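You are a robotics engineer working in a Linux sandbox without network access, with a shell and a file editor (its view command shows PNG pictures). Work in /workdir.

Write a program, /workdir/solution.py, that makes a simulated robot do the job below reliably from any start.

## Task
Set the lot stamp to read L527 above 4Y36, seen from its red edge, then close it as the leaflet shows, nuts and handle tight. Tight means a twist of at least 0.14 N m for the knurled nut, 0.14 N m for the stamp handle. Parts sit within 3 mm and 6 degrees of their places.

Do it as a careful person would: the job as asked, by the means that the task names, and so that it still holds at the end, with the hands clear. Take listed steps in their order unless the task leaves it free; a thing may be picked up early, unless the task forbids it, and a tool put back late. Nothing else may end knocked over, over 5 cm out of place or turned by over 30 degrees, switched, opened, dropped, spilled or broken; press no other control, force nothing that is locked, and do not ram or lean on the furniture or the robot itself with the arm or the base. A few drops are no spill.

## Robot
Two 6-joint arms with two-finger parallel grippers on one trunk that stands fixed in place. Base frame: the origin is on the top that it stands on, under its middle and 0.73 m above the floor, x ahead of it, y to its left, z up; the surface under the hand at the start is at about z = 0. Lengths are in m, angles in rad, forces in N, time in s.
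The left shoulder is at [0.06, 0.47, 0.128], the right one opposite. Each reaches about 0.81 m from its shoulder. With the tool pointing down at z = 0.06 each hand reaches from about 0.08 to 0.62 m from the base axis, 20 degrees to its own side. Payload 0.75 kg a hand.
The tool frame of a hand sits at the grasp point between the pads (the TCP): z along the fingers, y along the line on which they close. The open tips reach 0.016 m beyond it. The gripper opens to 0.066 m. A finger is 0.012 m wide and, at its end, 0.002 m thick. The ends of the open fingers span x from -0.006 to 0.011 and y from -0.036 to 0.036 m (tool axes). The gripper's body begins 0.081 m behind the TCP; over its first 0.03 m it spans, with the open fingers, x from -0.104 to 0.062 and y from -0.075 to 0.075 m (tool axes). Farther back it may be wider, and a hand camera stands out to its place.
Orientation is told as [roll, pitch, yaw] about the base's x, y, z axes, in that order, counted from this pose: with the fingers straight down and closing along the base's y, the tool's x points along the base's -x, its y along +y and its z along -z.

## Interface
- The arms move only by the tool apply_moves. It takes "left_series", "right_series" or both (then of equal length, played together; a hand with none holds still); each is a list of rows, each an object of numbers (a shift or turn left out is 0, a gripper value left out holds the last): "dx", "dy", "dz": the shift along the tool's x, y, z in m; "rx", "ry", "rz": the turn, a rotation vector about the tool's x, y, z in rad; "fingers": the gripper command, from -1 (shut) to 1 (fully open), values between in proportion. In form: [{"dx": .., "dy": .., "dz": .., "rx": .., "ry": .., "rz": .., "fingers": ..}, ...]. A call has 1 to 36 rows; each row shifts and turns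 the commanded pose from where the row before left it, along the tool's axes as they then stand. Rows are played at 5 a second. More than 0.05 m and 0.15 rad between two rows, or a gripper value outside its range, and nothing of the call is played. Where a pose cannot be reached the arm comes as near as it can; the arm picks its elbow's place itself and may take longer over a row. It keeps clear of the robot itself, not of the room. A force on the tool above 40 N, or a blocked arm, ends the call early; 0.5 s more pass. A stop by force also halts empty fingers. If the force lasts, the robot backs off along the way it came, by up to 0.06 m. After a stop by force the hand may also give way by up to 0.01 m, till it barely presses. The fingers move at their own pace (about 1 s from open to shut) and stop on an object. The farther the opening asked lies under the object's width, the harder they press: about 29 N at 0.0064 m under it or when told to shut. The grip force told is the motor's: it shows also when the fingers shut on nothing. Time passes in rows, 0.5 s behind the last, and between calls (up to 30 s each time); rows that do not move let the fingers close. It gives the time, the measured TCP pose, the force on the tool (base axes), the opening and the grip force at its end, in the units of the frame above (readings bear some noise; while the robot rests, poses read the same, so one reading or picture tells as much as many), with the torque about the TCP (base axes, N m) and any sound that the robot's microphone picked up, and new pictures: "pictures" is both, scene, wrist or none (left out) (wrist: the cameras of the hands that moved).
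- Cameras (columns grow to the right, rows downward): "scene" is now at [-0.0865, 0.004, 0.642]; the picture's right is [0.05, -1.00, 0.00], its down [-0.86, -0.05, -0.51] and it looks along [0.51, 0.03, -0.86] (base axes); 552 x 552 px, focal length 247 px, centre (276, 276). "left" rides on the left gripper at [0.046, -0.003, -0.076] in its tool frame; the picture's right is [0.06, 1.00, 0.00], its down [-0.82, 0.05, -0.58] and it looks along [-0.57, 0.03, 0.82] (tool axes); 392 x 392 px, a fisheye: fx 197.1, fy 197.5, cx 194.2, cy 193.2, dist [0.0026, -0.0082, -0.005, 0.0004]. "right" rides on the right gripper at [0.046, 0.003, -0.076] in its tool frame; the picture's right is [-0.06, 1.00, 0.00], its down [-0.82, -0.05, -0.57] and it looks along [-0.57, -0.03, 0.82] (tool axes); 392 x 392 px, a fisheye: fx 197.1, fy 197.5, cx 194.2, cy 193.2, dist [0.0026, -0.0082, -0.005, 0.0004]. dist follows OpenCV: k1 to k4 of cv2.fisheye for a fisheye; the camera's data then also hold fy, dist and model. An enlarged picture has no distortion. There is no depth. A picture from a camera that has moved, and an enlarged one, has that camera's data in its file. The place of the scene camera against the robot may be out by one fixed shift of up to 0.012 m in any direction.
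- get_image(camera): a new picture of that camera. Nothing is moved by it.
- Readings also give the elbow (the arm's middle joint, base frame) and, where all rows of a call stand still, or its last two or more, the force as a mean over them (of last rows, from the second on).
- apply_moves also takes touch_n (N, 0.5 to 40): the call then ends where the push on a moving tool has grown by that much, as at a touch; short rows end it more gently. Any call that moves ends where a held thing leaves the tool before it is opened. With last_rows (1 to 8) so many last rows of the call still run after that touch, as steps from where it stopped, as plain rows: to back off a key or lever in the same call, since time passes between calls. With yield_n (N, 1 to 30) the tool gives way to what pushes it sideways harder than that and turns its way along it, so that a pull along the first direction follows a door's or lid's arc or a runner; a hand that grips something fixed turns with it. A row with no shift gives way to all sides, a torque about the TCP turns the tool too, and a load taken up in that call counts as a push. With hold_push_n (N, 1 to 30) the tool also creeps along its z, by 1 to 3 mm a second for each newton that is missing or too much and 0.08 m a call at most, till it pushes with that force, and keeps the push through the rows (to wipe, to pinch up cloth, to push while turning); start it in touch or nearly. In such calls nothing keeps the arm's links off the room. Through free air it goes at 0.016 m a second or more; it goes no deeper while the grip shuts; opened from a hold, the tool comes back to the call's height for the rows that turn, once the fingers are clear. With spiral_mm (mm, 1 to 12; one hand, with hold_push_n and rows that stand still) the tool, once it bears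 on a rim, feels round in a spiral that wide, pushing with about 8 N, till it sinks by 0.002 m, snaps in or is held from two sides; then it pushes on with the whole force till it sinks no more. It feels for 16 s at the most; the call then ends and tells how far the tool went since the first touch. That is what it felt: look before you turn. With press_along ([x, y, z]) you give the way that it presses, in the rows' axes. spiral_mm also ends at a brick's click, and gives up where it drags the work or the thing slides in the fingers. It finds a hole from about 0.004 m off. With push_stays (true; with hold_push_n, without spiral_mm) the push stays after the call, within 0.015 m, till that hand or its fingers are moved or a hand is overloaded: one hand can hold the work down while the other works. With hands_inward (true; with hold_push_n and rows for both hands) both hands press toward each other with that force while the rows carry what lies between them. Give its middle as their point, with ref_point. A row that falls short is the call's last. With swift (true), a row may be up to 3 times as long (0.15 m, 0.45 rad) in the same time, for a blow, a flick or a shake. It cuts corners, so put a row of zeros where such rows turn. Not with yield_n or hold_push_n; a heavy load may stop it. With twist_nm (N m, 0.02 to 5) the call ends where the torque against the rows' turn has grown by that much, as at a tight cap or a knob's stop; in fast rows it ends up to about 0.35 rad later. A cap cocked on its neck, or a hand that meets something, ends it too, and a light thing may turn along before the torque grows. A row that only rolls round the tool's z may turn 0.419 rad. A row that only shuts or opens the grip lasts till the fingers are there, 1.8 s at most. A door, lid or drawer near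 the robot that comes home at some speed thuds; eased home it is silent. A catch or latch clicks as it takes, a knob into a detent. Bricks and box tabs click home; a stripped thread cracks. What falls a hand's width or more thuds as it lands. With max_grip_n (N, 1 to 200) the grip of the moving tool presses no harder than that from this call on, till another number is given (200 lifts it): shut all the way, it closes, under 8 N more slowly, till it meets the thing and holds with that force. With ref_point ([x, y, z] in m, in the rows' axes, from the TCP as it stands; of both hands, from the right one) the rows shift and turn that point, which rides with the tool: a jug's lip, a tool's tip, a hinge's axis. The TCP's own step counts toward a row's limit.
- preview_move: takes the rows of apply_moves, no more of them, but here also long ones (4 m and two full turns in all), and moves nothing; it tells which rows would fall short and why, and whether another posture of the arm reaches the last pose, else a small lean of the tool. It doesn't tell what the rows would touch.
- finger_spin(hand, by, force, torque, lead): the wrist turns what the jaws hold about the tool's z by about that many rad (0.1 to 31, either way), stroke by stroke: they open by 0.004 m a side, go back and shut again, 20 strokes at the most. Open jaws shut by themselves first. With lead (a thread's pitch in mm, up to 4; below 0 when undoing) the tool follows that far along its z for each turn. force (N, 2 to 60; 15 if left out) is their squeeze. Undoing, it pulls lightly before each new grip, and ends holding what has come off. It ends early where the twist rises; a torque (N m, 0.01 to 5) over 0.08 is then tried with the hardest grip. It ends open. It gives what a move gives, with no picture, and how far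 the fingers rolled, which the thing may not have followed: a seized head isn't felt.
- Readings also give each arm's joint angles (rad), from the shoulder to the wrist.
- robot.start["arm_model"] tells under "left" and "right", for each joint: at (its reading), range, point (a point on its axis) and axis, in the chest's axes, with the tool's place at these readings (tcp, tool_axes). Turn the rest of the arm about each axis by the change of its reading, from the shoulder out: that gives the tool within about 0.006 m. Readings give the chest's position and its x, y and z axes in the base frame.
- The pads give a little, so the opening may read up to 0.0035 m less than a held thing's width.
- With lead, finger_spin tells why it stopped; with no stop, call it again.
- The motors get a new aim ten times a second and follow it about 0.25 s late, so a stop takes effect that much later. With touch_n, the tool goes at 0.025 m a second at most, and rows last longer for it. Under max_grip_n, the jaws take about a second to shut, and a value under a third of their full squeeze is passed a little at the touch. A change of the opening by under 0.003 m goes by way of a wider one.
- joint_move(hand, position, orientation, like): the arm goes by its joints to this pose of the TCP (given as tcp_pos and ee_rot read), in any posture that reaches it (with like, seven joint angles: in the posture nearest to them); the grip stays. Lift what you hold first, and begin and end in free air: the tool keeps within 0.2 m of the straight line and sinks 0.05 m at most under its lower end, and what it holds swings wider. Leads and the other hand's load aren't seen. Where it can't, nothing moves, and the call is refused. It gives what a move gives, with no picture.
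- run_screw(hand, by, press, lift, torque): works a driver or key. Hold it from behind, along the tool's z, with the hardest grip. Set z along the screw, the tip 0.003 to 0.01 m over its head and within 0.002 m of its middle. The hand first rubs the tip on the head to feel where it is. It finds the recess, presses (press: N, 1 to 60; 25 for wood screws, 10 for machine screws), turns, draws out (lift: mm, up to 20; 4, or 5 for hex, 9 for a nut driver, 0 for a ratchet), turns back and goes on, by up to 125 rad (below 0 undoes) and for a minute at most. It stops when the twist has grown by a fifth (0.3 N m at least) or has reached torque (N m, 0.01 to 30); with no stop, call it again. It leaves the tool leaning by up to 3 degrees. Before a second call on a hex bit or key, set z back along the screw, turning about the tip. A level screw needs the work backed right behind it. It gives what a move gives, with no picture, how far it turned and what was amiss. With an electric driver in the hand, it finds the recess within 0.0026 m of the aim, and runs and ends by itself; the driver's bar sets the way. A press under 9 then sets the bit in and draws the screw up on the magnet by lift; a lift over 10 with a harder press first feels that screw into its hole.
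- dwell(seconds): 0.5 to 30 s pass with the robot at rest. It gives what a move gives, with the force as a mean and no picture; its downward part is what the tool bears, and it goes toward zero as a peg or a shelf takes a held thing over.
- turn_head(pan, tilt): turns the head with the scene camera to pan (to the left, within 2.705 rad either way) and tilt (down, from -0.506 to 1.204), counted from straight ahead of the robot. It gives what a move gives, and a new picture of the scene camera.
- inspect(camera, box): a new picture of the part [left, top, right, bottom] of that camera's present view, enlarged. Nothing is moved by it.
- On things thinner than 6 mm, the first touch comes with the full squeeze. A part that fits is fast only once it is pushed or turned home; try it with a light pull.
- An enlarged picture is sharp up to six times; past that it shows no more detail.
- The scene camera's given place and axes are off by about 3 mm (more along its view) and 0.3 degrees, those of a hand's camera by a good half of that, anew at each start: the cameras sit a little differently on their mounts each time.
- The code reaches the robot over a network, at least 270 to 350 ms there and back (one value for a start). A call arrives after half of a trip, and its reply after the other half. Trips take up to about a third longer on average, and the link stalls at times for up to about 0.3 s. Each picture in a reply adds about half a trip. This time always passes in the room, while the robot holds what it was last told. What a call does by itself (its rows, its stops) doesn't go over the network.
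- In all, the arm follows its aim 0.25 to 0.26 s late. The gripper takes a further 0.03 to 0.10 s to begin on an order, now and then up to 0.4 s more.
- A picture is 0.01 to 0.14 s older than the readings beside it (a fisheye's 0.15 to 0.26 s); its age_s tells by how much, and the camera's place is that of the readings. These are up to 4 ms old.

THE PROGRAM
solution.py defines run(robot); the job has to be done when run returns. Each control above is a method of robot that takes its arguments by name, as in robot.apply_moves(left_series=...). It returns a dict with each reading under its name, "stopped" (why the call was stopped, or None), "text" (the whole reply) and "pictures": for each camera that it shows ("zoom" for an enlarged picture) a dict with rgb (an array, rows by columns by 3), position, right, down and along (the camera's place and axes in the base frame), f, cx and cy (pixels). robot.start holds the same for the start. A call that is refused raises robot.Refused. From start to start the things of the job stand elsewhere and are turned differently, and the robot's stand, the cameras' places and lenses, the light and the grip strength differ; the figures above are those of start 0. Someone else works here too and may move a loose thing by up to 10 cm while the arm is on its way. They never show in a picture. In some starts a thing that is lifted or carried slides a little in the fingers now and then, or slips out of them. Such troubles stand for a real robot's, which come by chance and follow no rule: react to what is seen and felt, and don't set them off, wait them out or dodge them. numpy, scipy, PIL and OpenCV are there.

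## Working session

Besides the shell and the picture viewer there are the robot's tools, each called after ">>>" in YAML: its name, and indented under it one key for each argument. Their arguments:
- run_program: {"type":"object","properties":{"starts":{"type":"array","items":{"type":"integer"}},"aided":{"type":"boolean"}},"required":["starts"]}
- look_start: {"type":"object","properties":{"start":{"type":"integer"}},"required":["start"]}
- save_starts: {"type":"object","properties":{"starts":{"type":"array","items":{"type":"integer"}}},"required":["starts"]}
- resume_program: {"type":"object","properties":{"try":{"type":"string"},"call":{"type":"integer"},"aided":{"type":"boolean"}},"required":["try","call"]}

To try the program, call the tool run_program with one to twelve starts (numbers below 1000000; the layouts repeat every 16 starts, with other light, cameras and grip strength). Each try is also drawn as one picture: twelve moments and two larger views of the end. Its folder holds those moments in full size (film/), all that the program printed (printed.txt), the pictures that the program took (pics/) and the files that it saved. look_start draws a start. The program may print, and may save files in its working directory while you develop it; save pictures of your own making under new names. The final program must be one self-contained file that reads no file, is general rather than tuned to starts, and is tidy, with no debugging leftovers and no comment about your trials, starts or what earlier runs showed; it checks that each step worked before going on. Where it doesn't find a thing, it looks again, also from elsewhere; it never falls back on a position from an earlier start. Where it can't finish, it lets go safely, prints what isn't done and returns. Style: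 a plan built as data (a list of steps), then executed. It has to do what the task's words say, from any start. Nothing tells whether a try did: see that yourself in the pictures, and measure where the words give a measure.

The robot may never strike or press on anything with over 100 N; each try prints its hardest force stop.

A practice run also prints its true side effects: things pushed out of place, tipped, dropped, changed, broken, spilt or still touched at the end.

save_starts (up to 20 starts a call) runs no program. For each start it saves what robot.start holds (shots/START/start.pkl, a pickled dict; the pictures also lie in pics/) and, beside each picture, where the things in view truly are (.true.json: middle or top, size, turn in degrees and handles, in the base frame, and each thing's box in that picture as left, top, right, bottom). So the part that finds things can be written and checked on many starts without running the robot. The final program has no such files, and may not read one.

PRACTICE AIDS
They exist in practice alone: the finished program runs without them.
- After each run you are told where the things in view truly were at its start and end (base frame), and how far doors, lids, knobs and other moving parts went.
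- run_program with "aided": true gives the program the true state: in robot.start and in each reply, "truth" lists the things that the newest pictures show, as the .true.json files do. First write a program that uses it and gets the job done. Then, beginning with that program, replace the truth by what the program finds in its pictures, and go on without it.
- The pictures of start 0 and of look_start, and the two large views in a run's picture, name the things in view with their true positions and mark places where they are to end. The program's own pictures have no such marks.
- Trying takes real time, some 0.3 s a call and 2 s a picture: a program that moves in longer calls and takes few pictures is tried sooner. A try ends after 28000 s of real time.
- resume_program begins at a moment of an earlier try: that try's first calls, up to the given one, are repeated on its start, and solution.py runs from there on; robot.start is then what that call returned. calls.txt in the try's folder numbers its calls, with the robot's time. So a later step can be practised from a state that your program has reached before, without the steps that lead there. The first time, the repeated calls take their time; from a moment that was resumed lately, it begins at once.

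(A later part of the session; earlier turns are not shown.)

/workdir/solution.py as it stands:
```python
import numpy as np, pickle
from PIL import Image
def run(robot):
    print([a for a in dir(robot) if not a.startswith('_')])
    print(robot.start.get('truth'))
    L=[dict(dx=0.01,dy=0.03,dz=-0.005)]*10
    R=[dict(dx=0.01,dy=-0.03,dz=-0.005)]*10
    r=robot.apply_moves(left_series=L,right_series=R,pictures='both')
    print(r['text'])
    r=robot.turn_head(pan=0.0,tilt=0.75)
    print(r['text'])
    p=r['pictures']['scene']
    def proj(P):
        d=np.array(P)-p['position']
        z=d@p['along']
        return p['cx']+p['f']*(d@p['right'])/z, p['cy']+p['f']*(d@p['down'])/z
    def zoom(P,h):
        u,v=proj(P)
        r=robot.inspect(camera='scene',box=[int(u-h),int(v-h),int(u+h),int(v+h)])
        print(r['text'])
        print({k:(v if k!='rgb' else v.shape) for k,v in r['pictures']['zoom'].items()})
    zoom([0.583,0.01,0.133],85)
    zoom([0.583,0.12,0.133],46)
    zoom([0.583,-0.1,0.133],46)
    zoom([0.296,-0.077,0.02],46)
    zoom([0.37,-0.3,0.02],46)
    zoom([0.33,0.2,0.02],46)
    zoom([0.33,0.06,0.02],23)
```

```bash
cd /workdir; ls -R runs/003_start0; head -c 6000 runs/003_start0/printed.txt | cut -c1-1500; cat runs/003_start0/calls.txt | cut -c1-300
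```

```text
runs/003_start0:
calls.txt
film
film.png
pics
printed.txt
solution.py

runs/003_start0/film:
00_0s.png
01_0s.png
02_3s.png
03_3s.png
04_3s.png
05_3s.png
06_5s.png
07_5s.png
08_5s.png
09_5s.png
10_8s.png
11_8s.png

runs/003_start0/pics:
000_left.json
000_left.png
000_right.json
000_right.png
000_scene.json
000_scene.png
001_left.json
001_left.png
001_right.json
001_right.png
001_scene.json
001_scene.png
002_scene.json
002_scene.png
003_zoom.json
003_zoom.png
004_zoom.json
004_zoom.png
005_zoom.json
005_zoom.png
006_zoom.json
006_zoom.png
007_zoom.json
007_zoom.png
008_zoom.json
008_zoom.png
009_zoom.json
009_zoom.png
['Refused', 'start']
[{'name': 'stamp frame', 'centre': [0.296, -0.077, 0.024], 'size': [0.152, 0.089, 0.047], 'yaw': -46.0, 'tilt': 0, 'foot_top_z': [0.0, 0.047]}, {'name': 'two type', 'centre': [0.38, 0.283, 0.022], 'size': [0.018, 0.022, 0.028], 'yaw': -36.0, 'tilt': 0, 'foot_top_z': [0.008, 0.036]}, {'name': 'three type', 'centre': [0.331, 0.077, 0.014], 'size': [0.018, 0.022, 0.028], 'yaw': -153.0, 'tilt': 0, 'foot_top_z': [0.0, 0.028]}, {'name': 'four type', 'centre': [0.192, 0.238, 0.022], 'size': [0.018, 0.022, 0.028], 'yaw': 20.0, 'tilt': 0, 'foot_top_z': [0.008, 0.036]}, {'name': 'five type', 'centre': [0.221, 0.457, 0.014], 'size': [0.018, 0.022, 0.028], 'yaw': -58.0, 'tilt': 0, 'foot_top_z': [0.0, 0.028]}, {'name': 'six type', 'centre': [0.288, 0.16, 0.022], 'size': [0.018, 0.022, 0.028], 'yaw': 75.0, 'tilt': 0, 'foot_top_z': [0.008, 0.036]}, {'name': 'seven type', 'centre': [0.284, 0.052, 0.014], 'size': [0.018, 0.022, 0.028], 'yaw': -70.0, 'tilt': 0, 'foot_top_z': [0.0, 0.028]}, {'name': 'letter l type', 'centre': [0.46, 0.361, 0.022], 'size': [0.018, 0.022, 0.028], 'yaw': -149.0, 'tilt': 0, 'foot_top_z': [0.008, 0.036]}, {'name': 'letter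 y type', 'centre': [0.463, 0.265, 0.022], 'size': [0.018, 0.022, 0.028], 'yaw': -67.0, 'tilt': 0, 'foot_top_z': [0.008, 0.036]}, {'name': 'stamp back plate', 'centre': [0.369, -0.258, 0.024], 'size': [0.152, 0.08, 0.032], 'yaw': -139.0, 'tilt': 0, 'foot_top_z': [0.008, 0.04]}, {'name': 'knurled nut', 'centre': [0.399, -0.474, 0.015], 'size': [0.022
time: 2.7
left_tcp_pos: [0.2345, 0.4244, 0.2899]
left_ee_rot: [-0.003, 0.009, -0.002]
left_force: [5.0, -1.7, 4.3]
left_wrist_torque: [-0.03, -0.28, 0.03]
left_gripper_width: 0.0659
left_grasp_force: 0.0
left_joint angles: [0.248, -0.559, 0.0, 1.874, 0.007, 1.833, 0.246]
left_elbow: [-0.045, 0.497, 0.4138]
right_tcp_pos: [0.2137, -0.4707, 0.3026]
right_ee_rot: [0.003, 0.005, 0.005]
right_force: [4.7, -0.4, 4.0]
right_wrist_torque: [0.05, -0.16, -0.01]
right_gripper_width: 0.0659
right_grasp_force: 0.1
right_joint angles: [-0.009, -0.632, 0.0, 1.873, 0.003, 1.906, -0.014]
right_elbow: [-0.0691, -0.4689, 0.4051]
left joints allow a turn about the tool's z of: [3.142, -2.793]
right joints allow a turn about the tool's z of: [2.967, -2.967]
chest position: [0.0001, 0.0, 0.128]
chest axes: [[1.0, 0.0, 0.0], [0.0, 1.0, 0.0], [0.0, 0.0, 1.0]]
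head pan, tilt: [0.054, 1.035]
time: 4.6
left_tcp_pos: [0.2339, 0.426, 0.2899]
left_ee_rot: [-0.003, 0.009, 0.001]
left_force: [4.9, -2.0, 3.0]
left_wrist_torque: [-0.03, -0.23, 0.06]
left_gripper_width: 0.0659
left_grasp_force: 0.0
left_joint angles: [0.241, -0.56, 0.0, 1.876, 0.007, 1.834, 0.243]
left_elbow: [-0.046, 0.4959, 0.4142]
right_tcp_pos: [0.2132, -0.4716, 0.3023]
right_ee_rot: [0.003, 0.007, 0.002]
right_force: [3.6, 0.9, 3.1]
right_wrist_torque: [0.0, -0.17, -0.03]
right_gripper_width: 0.0659
right_grasp_force: 0.1
right_joint angles: [-0.017, -0.632, 0.0, 1.874, 0.003, 1.908, -0.017]
right_elbow: [-0.0691, -0.468, 0.405]
chest position: [0.0001, 0.0, 0.128]
chest axes: [[1.0, 0.0, 0.0], [0.0, 1.0, 0.0], [0.0, 0.0, 1.0]]
head pan, tilt: [-0.002, 0.75]
3.25 times; it has an f, cx and cy of its own
{'position': array([-6.830e-02, -2.000e-04,  6.658e-01]), 'right': array([-0.0016, -1.    ,  0.    ]), 'down': array([-0.6815,  0.0011, -0.7318]), 'along': array([ 0.7318, -0.0012, -0.6815]), 'f': 803.5, 'cx': 289.0, 'cy': 328.0, 'age_s': 0.054, 'rgb': (552, 552, 3)}
6.00 times; it has an f, cx and cy of its own
{'position': array([-6.830e-02, -2.000e-04,  6.658e-01]), 'right': array([-0.0016, -1.    ,  0.    ]), 'down': array([-0.6815,  0.0011, -0.7318]), 'along': array([ 0.7318, -0.0012, -0.6815]), 'f': 1484.7, 'cx': 492.0, 'cy': 372.0, 'age_s': 0.053, 'rgb': (552, 552, 3)}
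6.00 times; it has an f, cx and cy of its own
{'position': array([-6.830e-02, -2.000e-04,  6.658e-01]), 'right': array([-0.0016, -1.    ,  0.    ]), 'down': array([-0.6815,  0.0011, -0.7318]), 'along': array([ 0.7318, -0.0012, -0.6815]), 'f': 1484.7, 'cx': 102.0, 'cy': 372.0, 'age_s': 0.029, 'rgb': (552, 552, 3)}
6.00 times; it has an f, cx and cy of its own
{'position': array([-6.830e-02, -2.000e-04,  6.658e-01]), 'right': array([-0.0016, -1.    ,  0.    ]), 'down': array([-0.6815,  0.0011, -0.7318]), 'along': array([ 0.7318, -0.0012, -0.6815]), 'f': 1484.7, 'cx': 120.0, 'cy': -192.0, 'age_s': 0.037, 'rgb': (552, 552, 3)}
6.00 times; it has an f, cx and cy of its own
{'position': array([-6.830e-02, -2.000e-04,  6.658e-01]), 'right': array([-0.0016, -1.    ,  0.    ]), 'down': array([-0.6815,  0.0011, -0.7318]), 'along': array([ 0.7318, -0.0012, -0.6815]), 'f': 1484.7, 'cx': -306.0, 'cy': -60.0, 'age_s': 0.036, 'rgb': (552, 552, 3)}
6.00 times; it has an f, cx and cy of its own
{'position': array([-6.830e-02, -2.000e-04,  6.658e-01]), 'right': array([-0.0016, -1.    ,  0.    ]), 'down': array([-0.6815,  0.0011, -0.7318]), 'along': array([ 0.7318, -0.0012, -0.6815]), 'f': 1484.7, 'cx': 684.0, 'cy': -132.0, 'age_s': 0.035, 'rgb': (552, 552, 3)}
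12.00 times; it has an f, cx and cy of its own
{'position': array([-6.830e-02, -2.000e-04,  6.658e-01]), 'right': array([-0.0016, -1.    ,  0.    ]), 'down': array([-0.6
1 2.7 s apply_moves
2 4.6 s turn_head
3 5.0 s inspect
4 5.5 s inspect
5 5.9 s inspect
6 6.3 s inspect
7 6.8 s inspect
8 7.2 s inspect
9 7.6 s inspect
```

View /workdir/runs/003_start0/film.png

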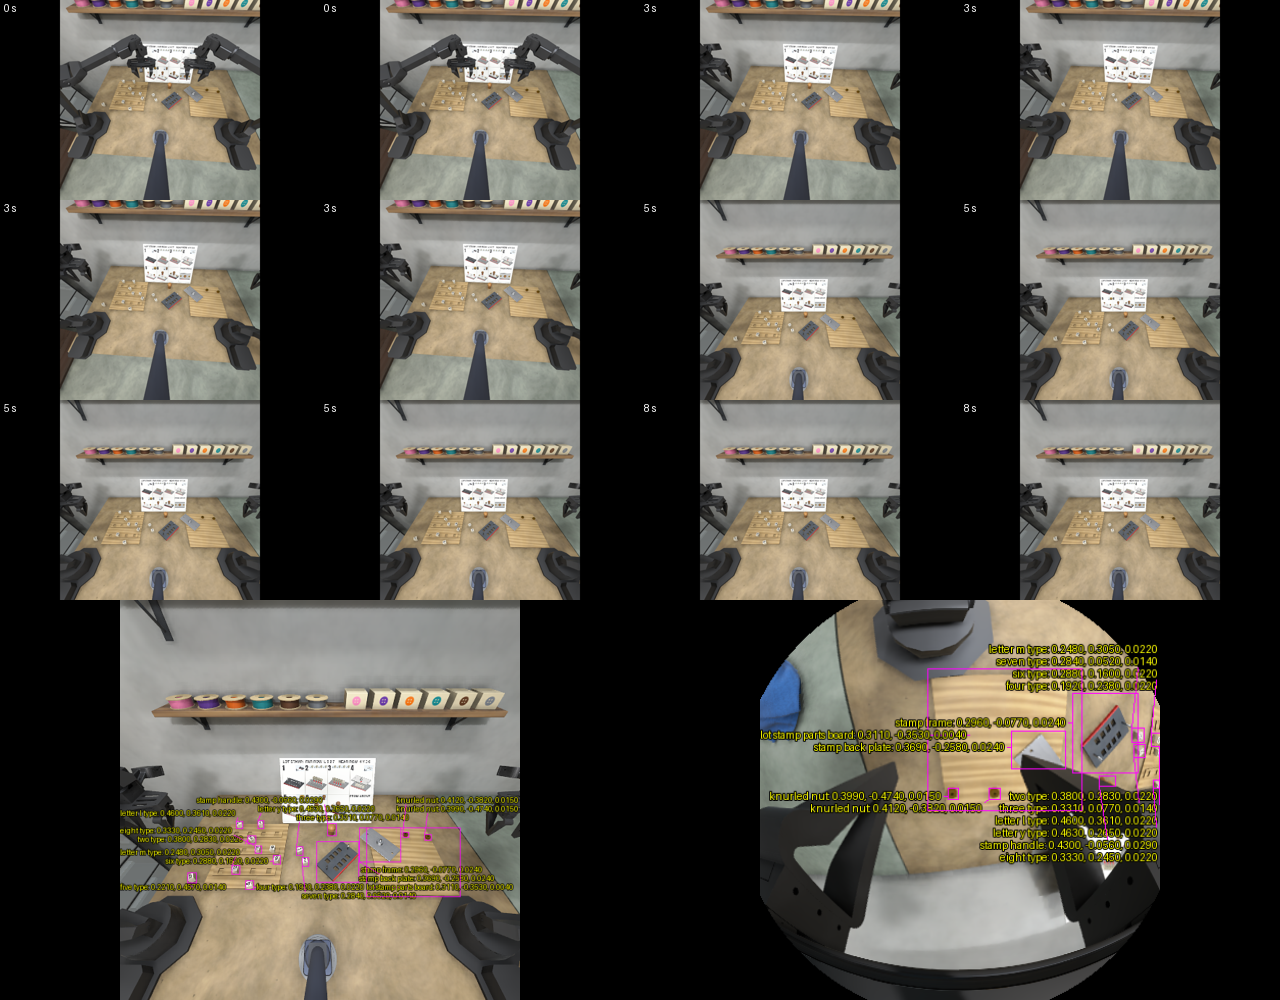

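```bash
cd /workdir; cat > mont.py <<'E'
import sys
from PIL import Image, ImageDraw
def mont(out, cols, files, size=None):
    ims=[Image.open(f).convert('RGB') for f in files]
    if size: ims=[i.resize((size,size*i.height//i.width),Image.LANCZOS) for i in ims]
    w=max(i.width for i in ims);h=max(i.height for i in ims)
    rows=(len(ims)+cols-1)//cols
    M=Image.new('RGB',(w*cols,h*rows))
    for k,i in enumerate(ims):
        ImageDraw.Draw(i).text((2,2),files[k].split('/')[-1][:-4],fill=(255,255,0))
        M.paste(i,((k%cols)*w,(k//cols)*h))
    M.save(out)
if __name__=='__main__':
    mont(sys.argv[1],int(sys.argv[2]),sys.argv[4:],int(sys.argv[3]))
E
P=runs/003_start0/pics; python3 mont.py /tmp/a.png 2 900 $P/004_zoom.png $P/005_zoom.png;  python3 mont.py /tmp/b.png 2 700 $P/00[6-9]_zoom.png
```

```text
(no output)
```

View /tmp/a.png

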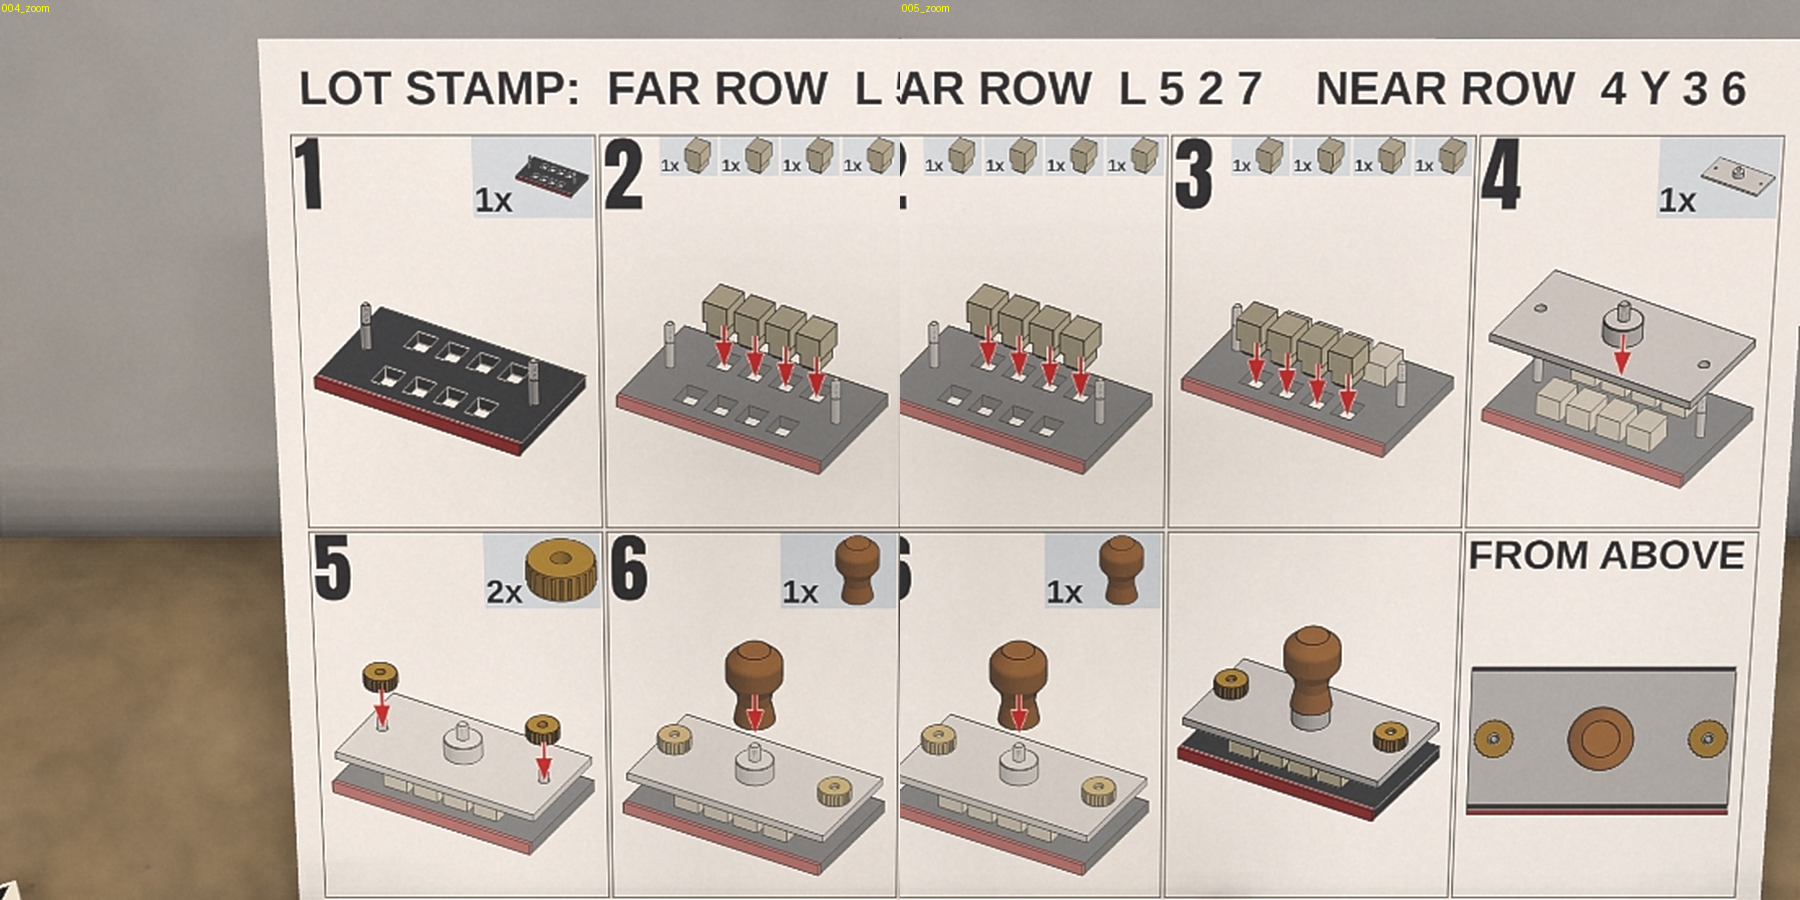

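View /tmp/b.png

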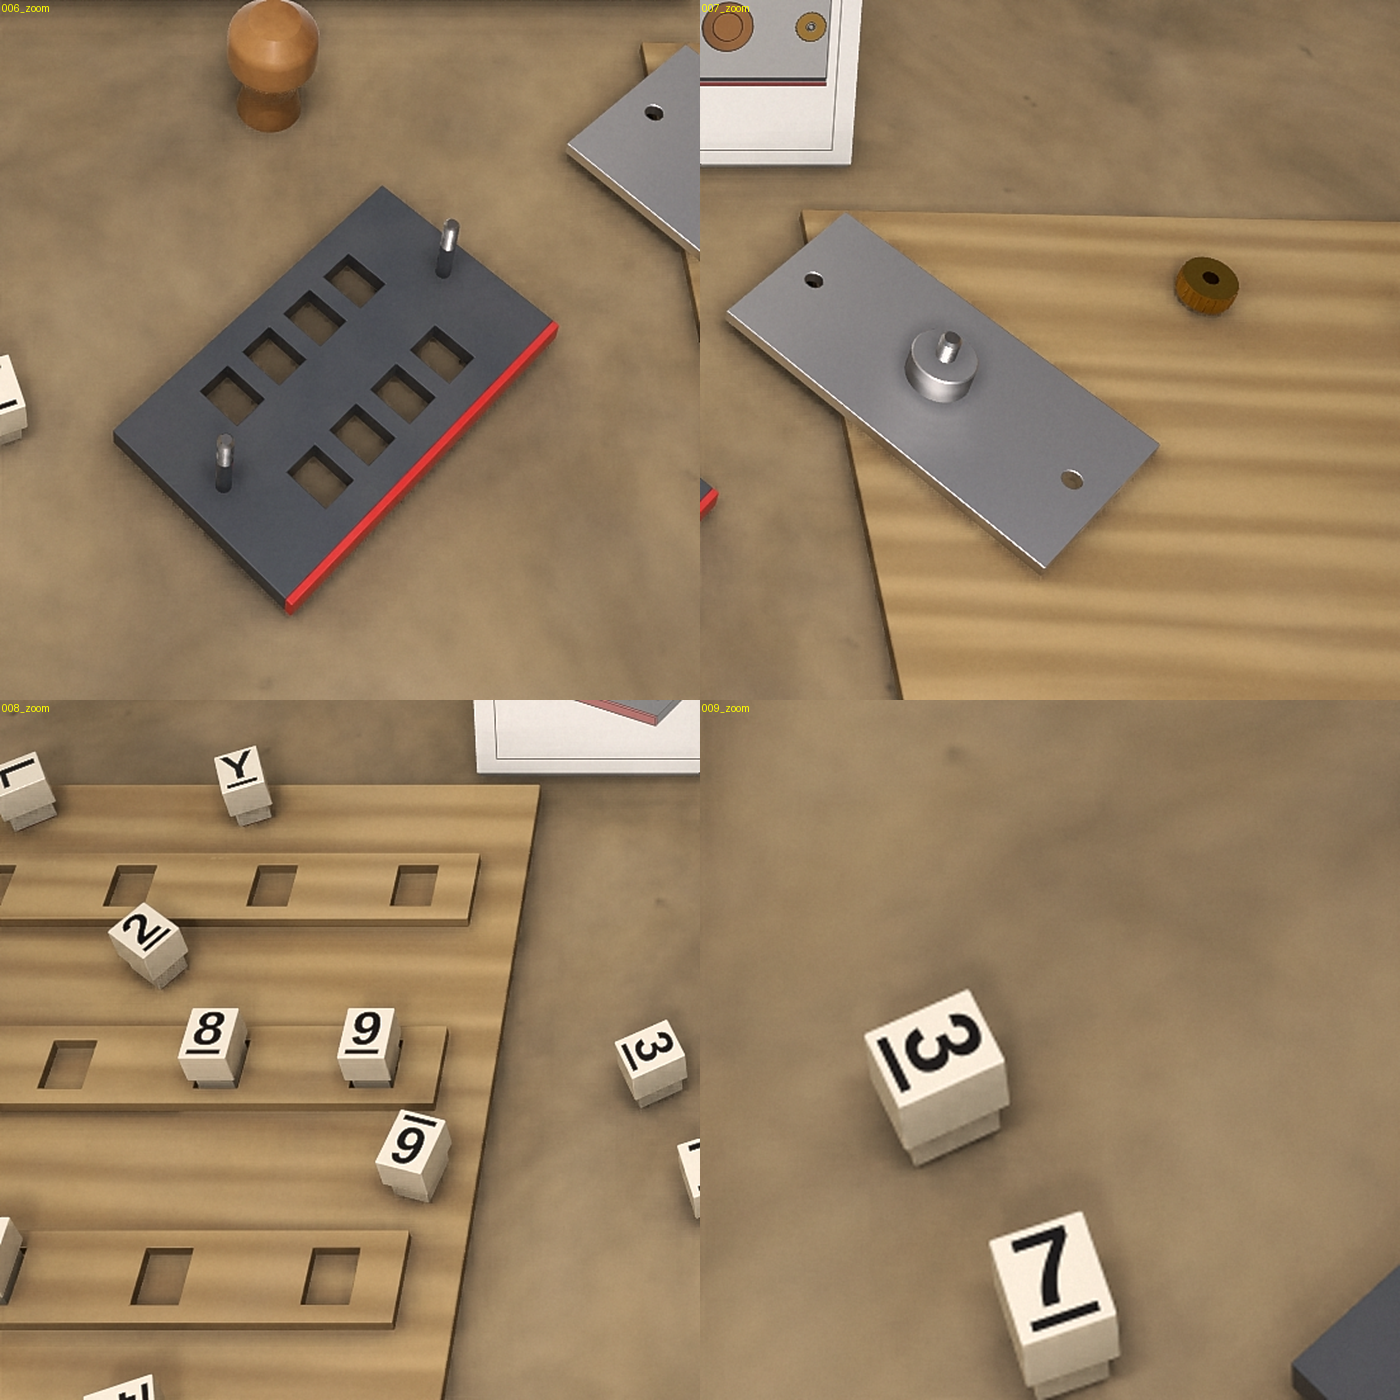

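```bash
cd /workdir; python3 - <<'E'
from PIL import Image, ImageDraw
import pickle
M=Image.new('RGB',(4*480,4*300))
for s in range(16):
    d=pickle.load(open(f'shots/{s}/start.pkl','rb'))
    i=Image.fromarray(d['pictures']['scene']['rgb']).crop((36,120,516,420))
    ImageDraw.Draw(i).text((2,2),str(s),fill=(255,255,0))
    M.paste(i,((s%4)*480,(s//4)*300))
    p=d['pictures']
    print(s,p['scene']['position'],p['scene']['f'],d['head pan, tilt'],p['left']['f'],p['left']['cx'],p['left']['cy'],d['chest position'],d['arm_model']['left']['point'][1],d['left_tcp_pos'],d['right_tcp_pos'])
M.save('/tmp/a.png')
E
```

```text
0 [-0.0865  0.004   0.642 ] 247.4 [0.054, 1.035] 197.1 194.2 193.2 [0.0001, 0.0, 0.128] [0.06, 0.47, 0.0] [0.3321, 0.1243, 0.2356] [0.3105, -0.1714, 0.2484]
1 [-0.0808 -0.0042  0.6481] 286.3 [-0.052, 0.955] 197.1 194.2 193.2 [-0.0, -0.0, 0.1282] [0.06, 0.47, 0.0] [0.3744, 0.187, 0.2161] [0.327, -0.1365, 0.2149]
2 [-0.0865 -0.0027  0.6419] 256.2 [-0.037, 1.037] 197.1 194.2 193.2 [-0.0, 0.0, 0.1282] [0.06, 0.47, 0.0] [0.2846, 0.0574, 0.2717] [0.2974, -0.1925, 0.2798]
3 [-0.0885  0.0079  0.6405] 249.2 [0.112, 1.058] 197.1 194.2 193.2 [0.0001, 0.0001, 0.1282] [0.06, 0.47, 0.0] [0.3286, 0.2594, 0.2743] [0.2882, -0.0351, 0.2483]
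4 [-0.0941 -0.0013  0.6353] 233.1 [-0.021, 1.133] 197.1 194.2 193.2 [-0.0002, -0.0001, 0.1278] [0.06, 0.47, 0.0] [0.3328, 0.1212, 0.2153] [0.3342, -0.116, 0.2153]
5 [-0.0998  0.0029  0.631 ] 267.1 [0.049, 1.201] 197.1 194.2 193.2 [-0.0001, -0.0002, 0.1278] [0.06, 0.47, 0.0] [0.3306, 0.1282, 0.2155] [0.3164, -0.1596, 0.2159]
6 [-0.0815  0.0022  0.6473] 262.6 [0.028, 0.967] 197.1 194.2 193.2 [0.0001, -0.0, 0.128] [0.06, 0.47, 0.0] [0.3441, 0.0854, 0.215] [0.3784, -0.1783, 0.2155]
7 [-0.0909  0.0157  0.6395] 231.4 [0.223, 1.07] 197.1 194.2 193.2 [-0.0001, -0.0, 0.1281] [0.06, 0.47, 0.0] [0.3635, 0.2076, 0.2154] [0.2803, -0.0753, 0.2743]
8 [-0.0897  0.0032  0.6391] 247.8 [0.047, 1.077] 197.1 194.2 193.2 [-0.0, 0.0001, 0.128] [0.06, 0.47, 0.0] [0.2798, 0.0787, 0.2758] [0.3973, -0.3206, 0.2399]
9 [-0.0827  0.0017  0.6458] 247.8 [0.023, 0.984] 197.1 194.2 193.2 [0.0001, -0.0, 0.1279] [0.06, 0.47, 0.0] [0.3582, 0.2939, 0.2605] [0.3393, -0.1022, 0.2152]
10 [-0.0909  0.0038  0.638 ] 247.9 [0.054, 1.093] 197.1 194.2 193.2 [0.0001, 0.0, 0.1279] [0.06, 0.47, 0.0] [0.3723, 0.1917, 0.2162] [0.3308, -0.1265, 0.2149]
11 [-0.0859  0.0195  0.6453] 260.8 [0.258, 0.993] 197.1 194.2 193.2 [0.0, 0.0, 0.128] [0.06, 0.47, 0.0] [0.3563, 0.4012, 0.2504] [0.2895, -0.0129, 0.2136]
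12 [-0.0891 -0.0013  0.6396] 273.6 [-0.017, 1.068] 197.1 194.2 193.2 [-0.0, -0.0001, 0.1281] [0.06, 0.47, 0.0] [0.3294, 0.1301, 0.2154] [0.3232, -0.1446, 0.216]
13 [-0.0957  0.0059  0.6342] 220.5 [0.091, 1.148] 197.1 194.2 193.2 [-0.0002, -0.0, 0.1279] [0.06, 0.47, 0.0] [0.3219, 0.148, 0.2156] [0.3405, -0.096, 0.2152]
14 [-0.0863  0.0167  0.6441] 231.5 [0.223, 1.009] 197.1 194.2 193.2 [-0.0, -0.0001, 0.1279] [0.06, 0.47, 0.0] [0.3126, 0.1679, 0.2705] [0.2852, -0.052, 0.2459]
15 [-0.093  -0.0202  0.6388] 256.9 [-0.293, 1.08] 197.1 194.2 193.2 [0.0, 0.0001, 0.1281] [0.06, 0.47, 0.0] [0.3961, 0.4703, 0.2366] [0.3217, -0.447, 0.2425]
```

View /tmp/a.png

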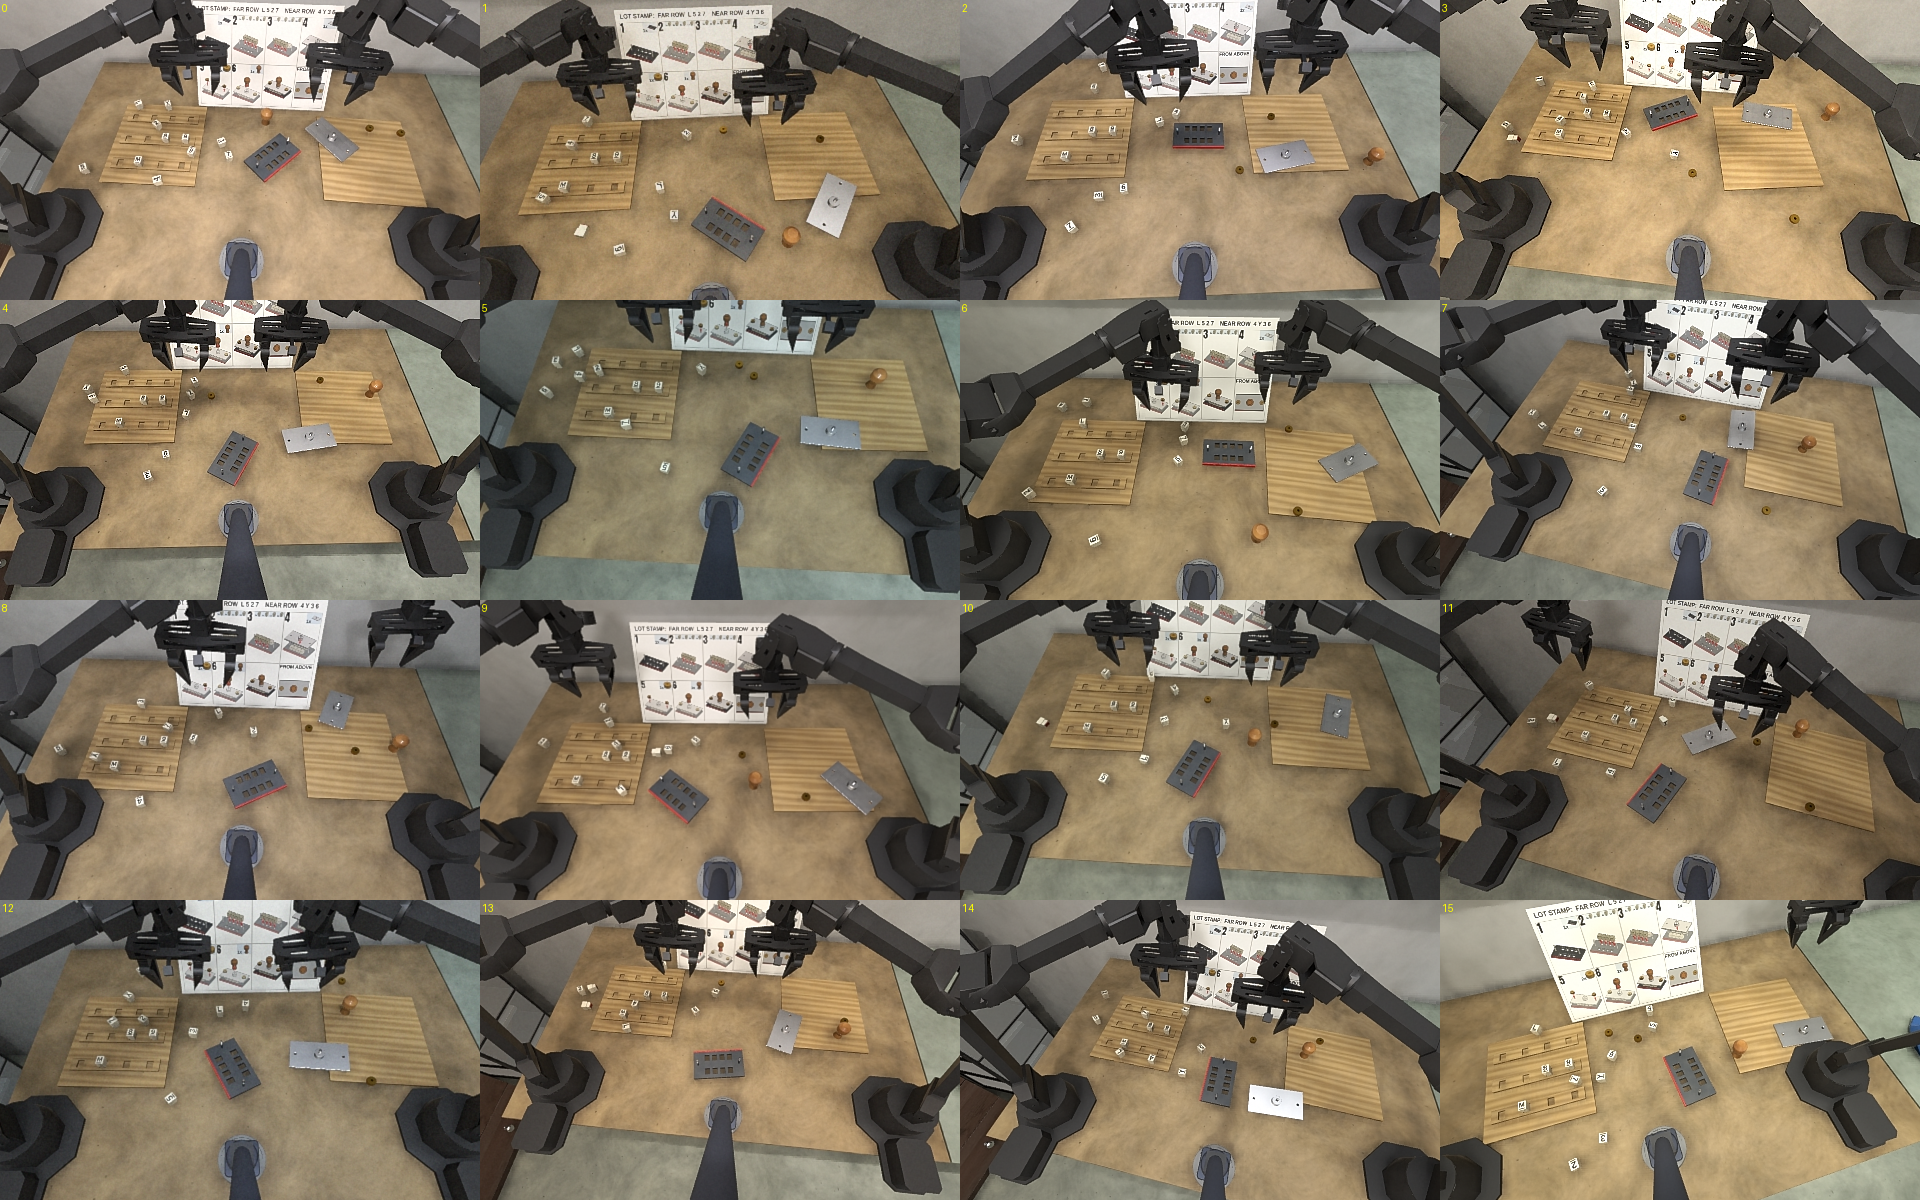

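```bash
mkdir -p /workdir/dev && cd /workdir && cat > dev/x_base.py <<'E'
import numpy as np, pickle, time
from scipy.spatial.transform import Rotation as Rot
R0=np.diag([-1.,1,-1])
def pose(p,R):
    T=np.eye(4);T[:3,:3]=R;T[:3,3]=p;return T
def rv(v): return Rot.from_rotvec(v).as_matrix()
def read(r,h): return pose(r[h+'_tcp_pos'],Rot.from_euler('xyz',r[h+'_ee_rot']).as_matrix()@R0)
def down(p,yaw=0,pitch=0,roll=0): return pose(p,Rot.from_euler('xyz',[roll,pitch,yaw]).as_matrix()@R0)
class Log:
    def __init__(s,robot):
        s.r=robot;s.log=[];s.start=robot.start;s.Refused=robot.Refused;s.n=0
        s.add('start',{},robot.start)
    def add(s,name,kw,r):
        d={k:v for k,v in r.items() if k!='pictures'}
        d['pictures']={c:{k:v for k,v in p.items() if k!='rgb'} for c,p in (r.get('pictures') or {}).items()}
        s.log.append((name,kw,d))
    def note(s,**k): s.log.append(('note',k,{}))
    def __getattr__(s,name):
        def f(**kw):
            r=getattr(s.r,name)(**kw);s.add(name,kw,r);return r
        return f
    def save(s): pickle.dump(s.log,open('log.pkl','wb'))
def rows(A,B,step=0.04,turn=0.14,n=None):
    w=Rot.from_matrix(A[:3,:3].T@B[:3,:3]).as_rotvec();d=B[:3,3]-A[:3,3]
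    n=n or max(1,int(np.ceil(max(np.linalg.norm(d)/step,np.linalg.norm(w)/turn))))
    out=[]
    for i in range(n):
        R=A[:3,:3]@rv(w*i/n);t=R.T@d/n
        out.append(dict(zip(['dx','dy','dz','rx','ry','rz'],map(float,[*t,*(w/n)]))))
    return out
class Arm:
    def __init__(s,robot,h): s.r=robot;s.h=h;s.cmd=read(robot.start,h)
    def go(s,T,fingers=None,step=0.04,n=None,pad=0,**kw):
        R=rows(s.cmd,T,step,n=n)+[{}]*pad
        if fingers is not None: R[0]=dict(R[0],fingers=fingers)
        r=s.r.apply_moves(**{s.h+'_series':R},**kw);s.cmd=T.copy();s.r.note(cmd=T.copy(),h=s.h)
        M=read(r,s.h)
        print(s.h[0],'t %.1f'%r['time'],'cmd',np.round(T[:3,3]*1000,1),'err',np.round((M[:3,3]-T[:3,3])*1000,1),np.round(np.degrees(Rot.from_matrix(M[:3,:3]@T[:3,:3].T).as_rotvec()),2),'F',r[s.h+'_force'],r[s.h+'_wrist_torque'],r[s.h+'_gripper_width'],r['stopped'] or '')
        return r
E
cat dev/x_base.py > solution.py; cat >> solution.py <<'E'
def run(robot):
    robot=Log(robot)
    L=Arm(robot,'left');R=Arm(robot,'right')
    R.go(down([0.2,-0.5,0.3]))
    L.go(down([0.2,0.5,0.3]))
    r=robot.turn_head(pan=0.0,tilt=1.1)
    p=r['pictures']['scene']
    def zoom(P,h=46):
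        d=np.array(P)-p['position'];z=d@p['along']
        u,v=p['cx']+p['f']*(d@p['right'])/z, p['cy']+p['f']*(d@p['down'])/z
        return robot.inspect(camera='scene',box=[int(u)-h,int(v)-h,int(u)+h,int(v)+h])
    zoom([0.241,0.028,0.02])
    L.go(down([0.24,0.03,0.15],-1.57))
    L.go(down([0.24,0.03,0.06],-1.57),pictures='both')
    robot.inspect(camera='left',box=[0,0,392,392])
    robot.inspect(camera='left',box=[66,30,326,290])
    robot.inspect(camera='left',box=[130,100,260,230])
    zoom([0.241,0.028,0.05])
    L.go(down([0.24,0.03,0.06],-1.57),fingers=-0.33,pad=4)
    robot.inspect(camera='left',box=[66,30,326,290])
    zoom([0.241,0.028,0.05])
    zoom([0.241,0.028,0.15],92)
    for i in range(3): L.go(L.cmd)
    for ax in range(3):
        for d in [1]*6+[-1]*9+[1]*3:
            T=L.cmd.copy();T[ax,3]+=d*0.001;L.go(T)
    robot.save()
E
```

```text
(no output)
```

>>> run_program:
  starts: [14]
  aided: true

```text
start 14: the program ran to its end; ended at 80 s after 71 calls; force stops 0; side effects: none; picture: runs/004_start14/film.png
truly, at the start (base frame, m): stamp frame middle [0.241, 0.028, 0.024], turned 180.0 degrees; two type middle [0.503, 0.523, 0.014], turned -143.0 degrees; three type middle [0.481, 0.197, 0.022], turned 165.0 degrees; four type middle [0.26, 0.247, 0.022], turned 89.0 degrees; five type middle [0.338, 0.106, 0.014], turned 144.0 degrees; six type middle [0.378, 0.498, 0.014], turned 135.0 degrees; seven type middle [0.434, 0.332, 0.022], turned -12.0 degrees; letter l type middle [0.26, 0.354, 0.022], turned 57.0 degrees; letter y type middle [0.238, 0.143, 0.014], turned 6.0 degrees; stamp back plate middle [0.209, -0.142, 0.022], turned 93.0 degrees; knurled nut middle [0.455, -0.274, 0.015], turned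 37.0 degrees; knurled nut middle [0.418, -0.056, 0.007], turned 17.0 degrees; stamp handle middle [0.393, -0.224, 0.037], turned 164.0 degrees; nine type middle [0.383, 0.235, 0.022], turned -90.0 degrees; eight type middle [0.383, 0.295, 0.022], turned -90.0 degrees; letter m type middle [0.298, 0.355, 0.022], turned -90.0 degrees
truly, at the end (base frame, m): stamp frame middle [0.241, 0.028, 0.024], turned 180.0 degrees; two type middle [0.503, 0.523, 0.014], turned -143.0 degrees; three type middle [0.481, 0.197, 0.022], turned 165.0 degrees; four type middle [0.26, 0.247, 0.022], turned 89.0 degrees; five type middle [0.338, 0.106, 0.014], turned 144.0 degrees; seven type middle [0.434, 0.332, 0.022], turned -12.0 degrees; letter l type middle [0.26, 0.354, 0.022], turned 57.0 degrees; letter y type middle [0.238, 0.143, 0.014], turned 6.0 degrees; stamp back plate middle [0.209, -0.142, 0.022], turned 93.0 degrees; knurled nut middle [0.455, -0.274, 0.015], turned 37.0 degrees; knurled nut middle [0.418, -0.056, 0.007], turned 17.0 degrees; stamp handle middle [0.393, -0.224, 0.037], turned 164.0 degrees; nine type middle [0.383, 0.235, 0.022], turned -90.0 degrees; eight type middle [0.383, 0.295, 0.022], turned -90.0 degrees; lot stamp parts board middle [0.383, 0.325, 0.007], turned -90.0 degrees; letter m type middle [0.298, 0.355, 0.022], turned -90.0 degrees
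08, 0.0] 0.0221 
l t 58.3 cmd [240.  28.  60.] err [1.6 0.  1.8] [-0.23 -0.4   0.06] F [-1.8, 3.8, 0.3] [-0.12, -0.03, -0.01] 0.0221 
l t 59.4 cmd [240.  29.  60.] err [ 1.5 -1.   1.8] [-0.23 -0.4   0.06] F [-0.2, -0.5, 1.1] [0.01, 0.02, -0.01] 0.0221 
l t 60.4 cmd [240.  30.  60.] err [ 1.4 -1.8  1.5] [-0.11 -0.29  0.06] F [3.2, -6.0, 1.7] [0.12, 0.08, -0.01] 0.0221 
l t 61.5 cmd [240.  30.  61.] err [ 1.3 -1.6  0.2] [-0.11 -0.29  0.06] F [1.2, -4.5, 2.5] [0.08, 0.05, -0.01] 0.0221 
l t 62.5 cmd [240.  30.  62.] err [ 1.6 -1.5 -0.7] [-0.11 -0.29  0.06] F [-2.1, 0.7, 0.0] [-0.19, -0.05, -0.01] 0.0221 
l t 63.6 cmd [240.  30.  63.] err [ 1.  -0.6 -1.8] [ 0.17 -0.17  0.06] F [-0.6, 3.1, -1.3] [-0.2, -0.07, -0.03] 0.0221 
l t 64.6 cmd [240.  30.  64.] err [ 0.9 -0.2 -2.7] [ 0.29 -0.17  0.06] F [-1.8, 3.8, -2.1] [-0.24, -0.08, -0.01] 0.0221 
l t 65.6 cmd [240.  30.  65.] err [ 0.8 -0.1 -3.5] [ 0.29 -0.17  0.06] F [0.1, 1.9, -1.3] [-0.18, -0.03, 0.0] 0.0221 
l t 66.7 cmd [240.  30.  66.] err [ 0.7  0.7 -4.4] [ 0.52 -0.11  0.06] F [-1.1, 2.2, -2.5] [-0.21, -0.03, 0.04] 0.0221 
l t 67.8 cmd [240.  30.  65.] err [ 0.7  0.6 -3.2] [ 0.52 -0.11  0.06] F [-0.7, 2.1, -2.3] [-0.12, -0.07, -0.05] 0.0221 
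l t 68.8 cmd [240.  30.  64.] err [ 0.7  0.5 -2.1] [ 0.52 -0.11  0.06] F [1.0, -4.0, 1.0] [0.23, 0.13, -0.01] 0.0221 
l t 69.9 cmd [240.  30.  63.] err [ 1.  -0.1 -1.3] [ 0.29 -0.23  0.06] F [1.8, -4.3, 1.8] [0.19, 0.07, 0.0] 0.0221 
l t 70.9 cmd [240.  30.  62.] err [ 1.1 -0.3 -0.4] [ 0.17 -0.23  0.06] F [1.3, -1.3, 0.7] [0.21, 0.11, -0.02] 0.0221 
l t 72.0 cmd [240.  30.  61.] err [ 1.1 -0.3  0.5] [ 0.17 -0.23  0.06] F [0.4, -2.2, 1.3] [0.18, 0.08, -0.01] 0.0221 
l t 73.0 cmd [240.  30.  60.] err [ 1.3 -0.8  1.5] [ 0.11 -0.29  0.06] F [0.6, -1.2, 1.9] [0.19, 0.09, 0.02] 0.0221 
l t 74.0 cmd [240.  30.  59.] err [ 1.2 -1.2  2.3] [ 0.   -0.29  0.06] F [2.4, -5.1, 1.7] [0.21, 0.09, 0.02] 0.0221 
l t 75.1 cmd [240.  30.  58.] err [ 1.4 -1.4  3.1] [-0.11 -0.4   0.06] F [2.4, -4.0, 3.3] [0.21, 0.1, 0.0] 0.0221 
l t 76.3 cmd [240.  30.  57.] err [ 1.4 -1.4  3.6] [-0.11 -0.4   0.06] F [2.0, -3.9, 2.0] [0.17, 0.12, 0.02] 0.0221 
l t 77.4 cmd [240.  30.  58.] err [ 1.4 -1.3  2.4] [-0.11 -0.4   0.06] F [-0.2, -0.7, 1.5] [0.01, 0.01, 0.0] 0.0221 
l t 78.4 cmd [240.  30.  59.] err [ 1.4 -1.3  1.3] [-0.11 -0.4   0.06] F [0.1, 0.6, 0.6] [-0.1, -0.05, 0.01] 0.0221 
l t 79.5 cmd [240.  30.  60.] err [ 1.4 -1.2  0.3] [-0.11 -0.29  0.06] F [-1.1, 1.9, -1.4] [-0.17, -0.07, -0.01] 0.0221
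```

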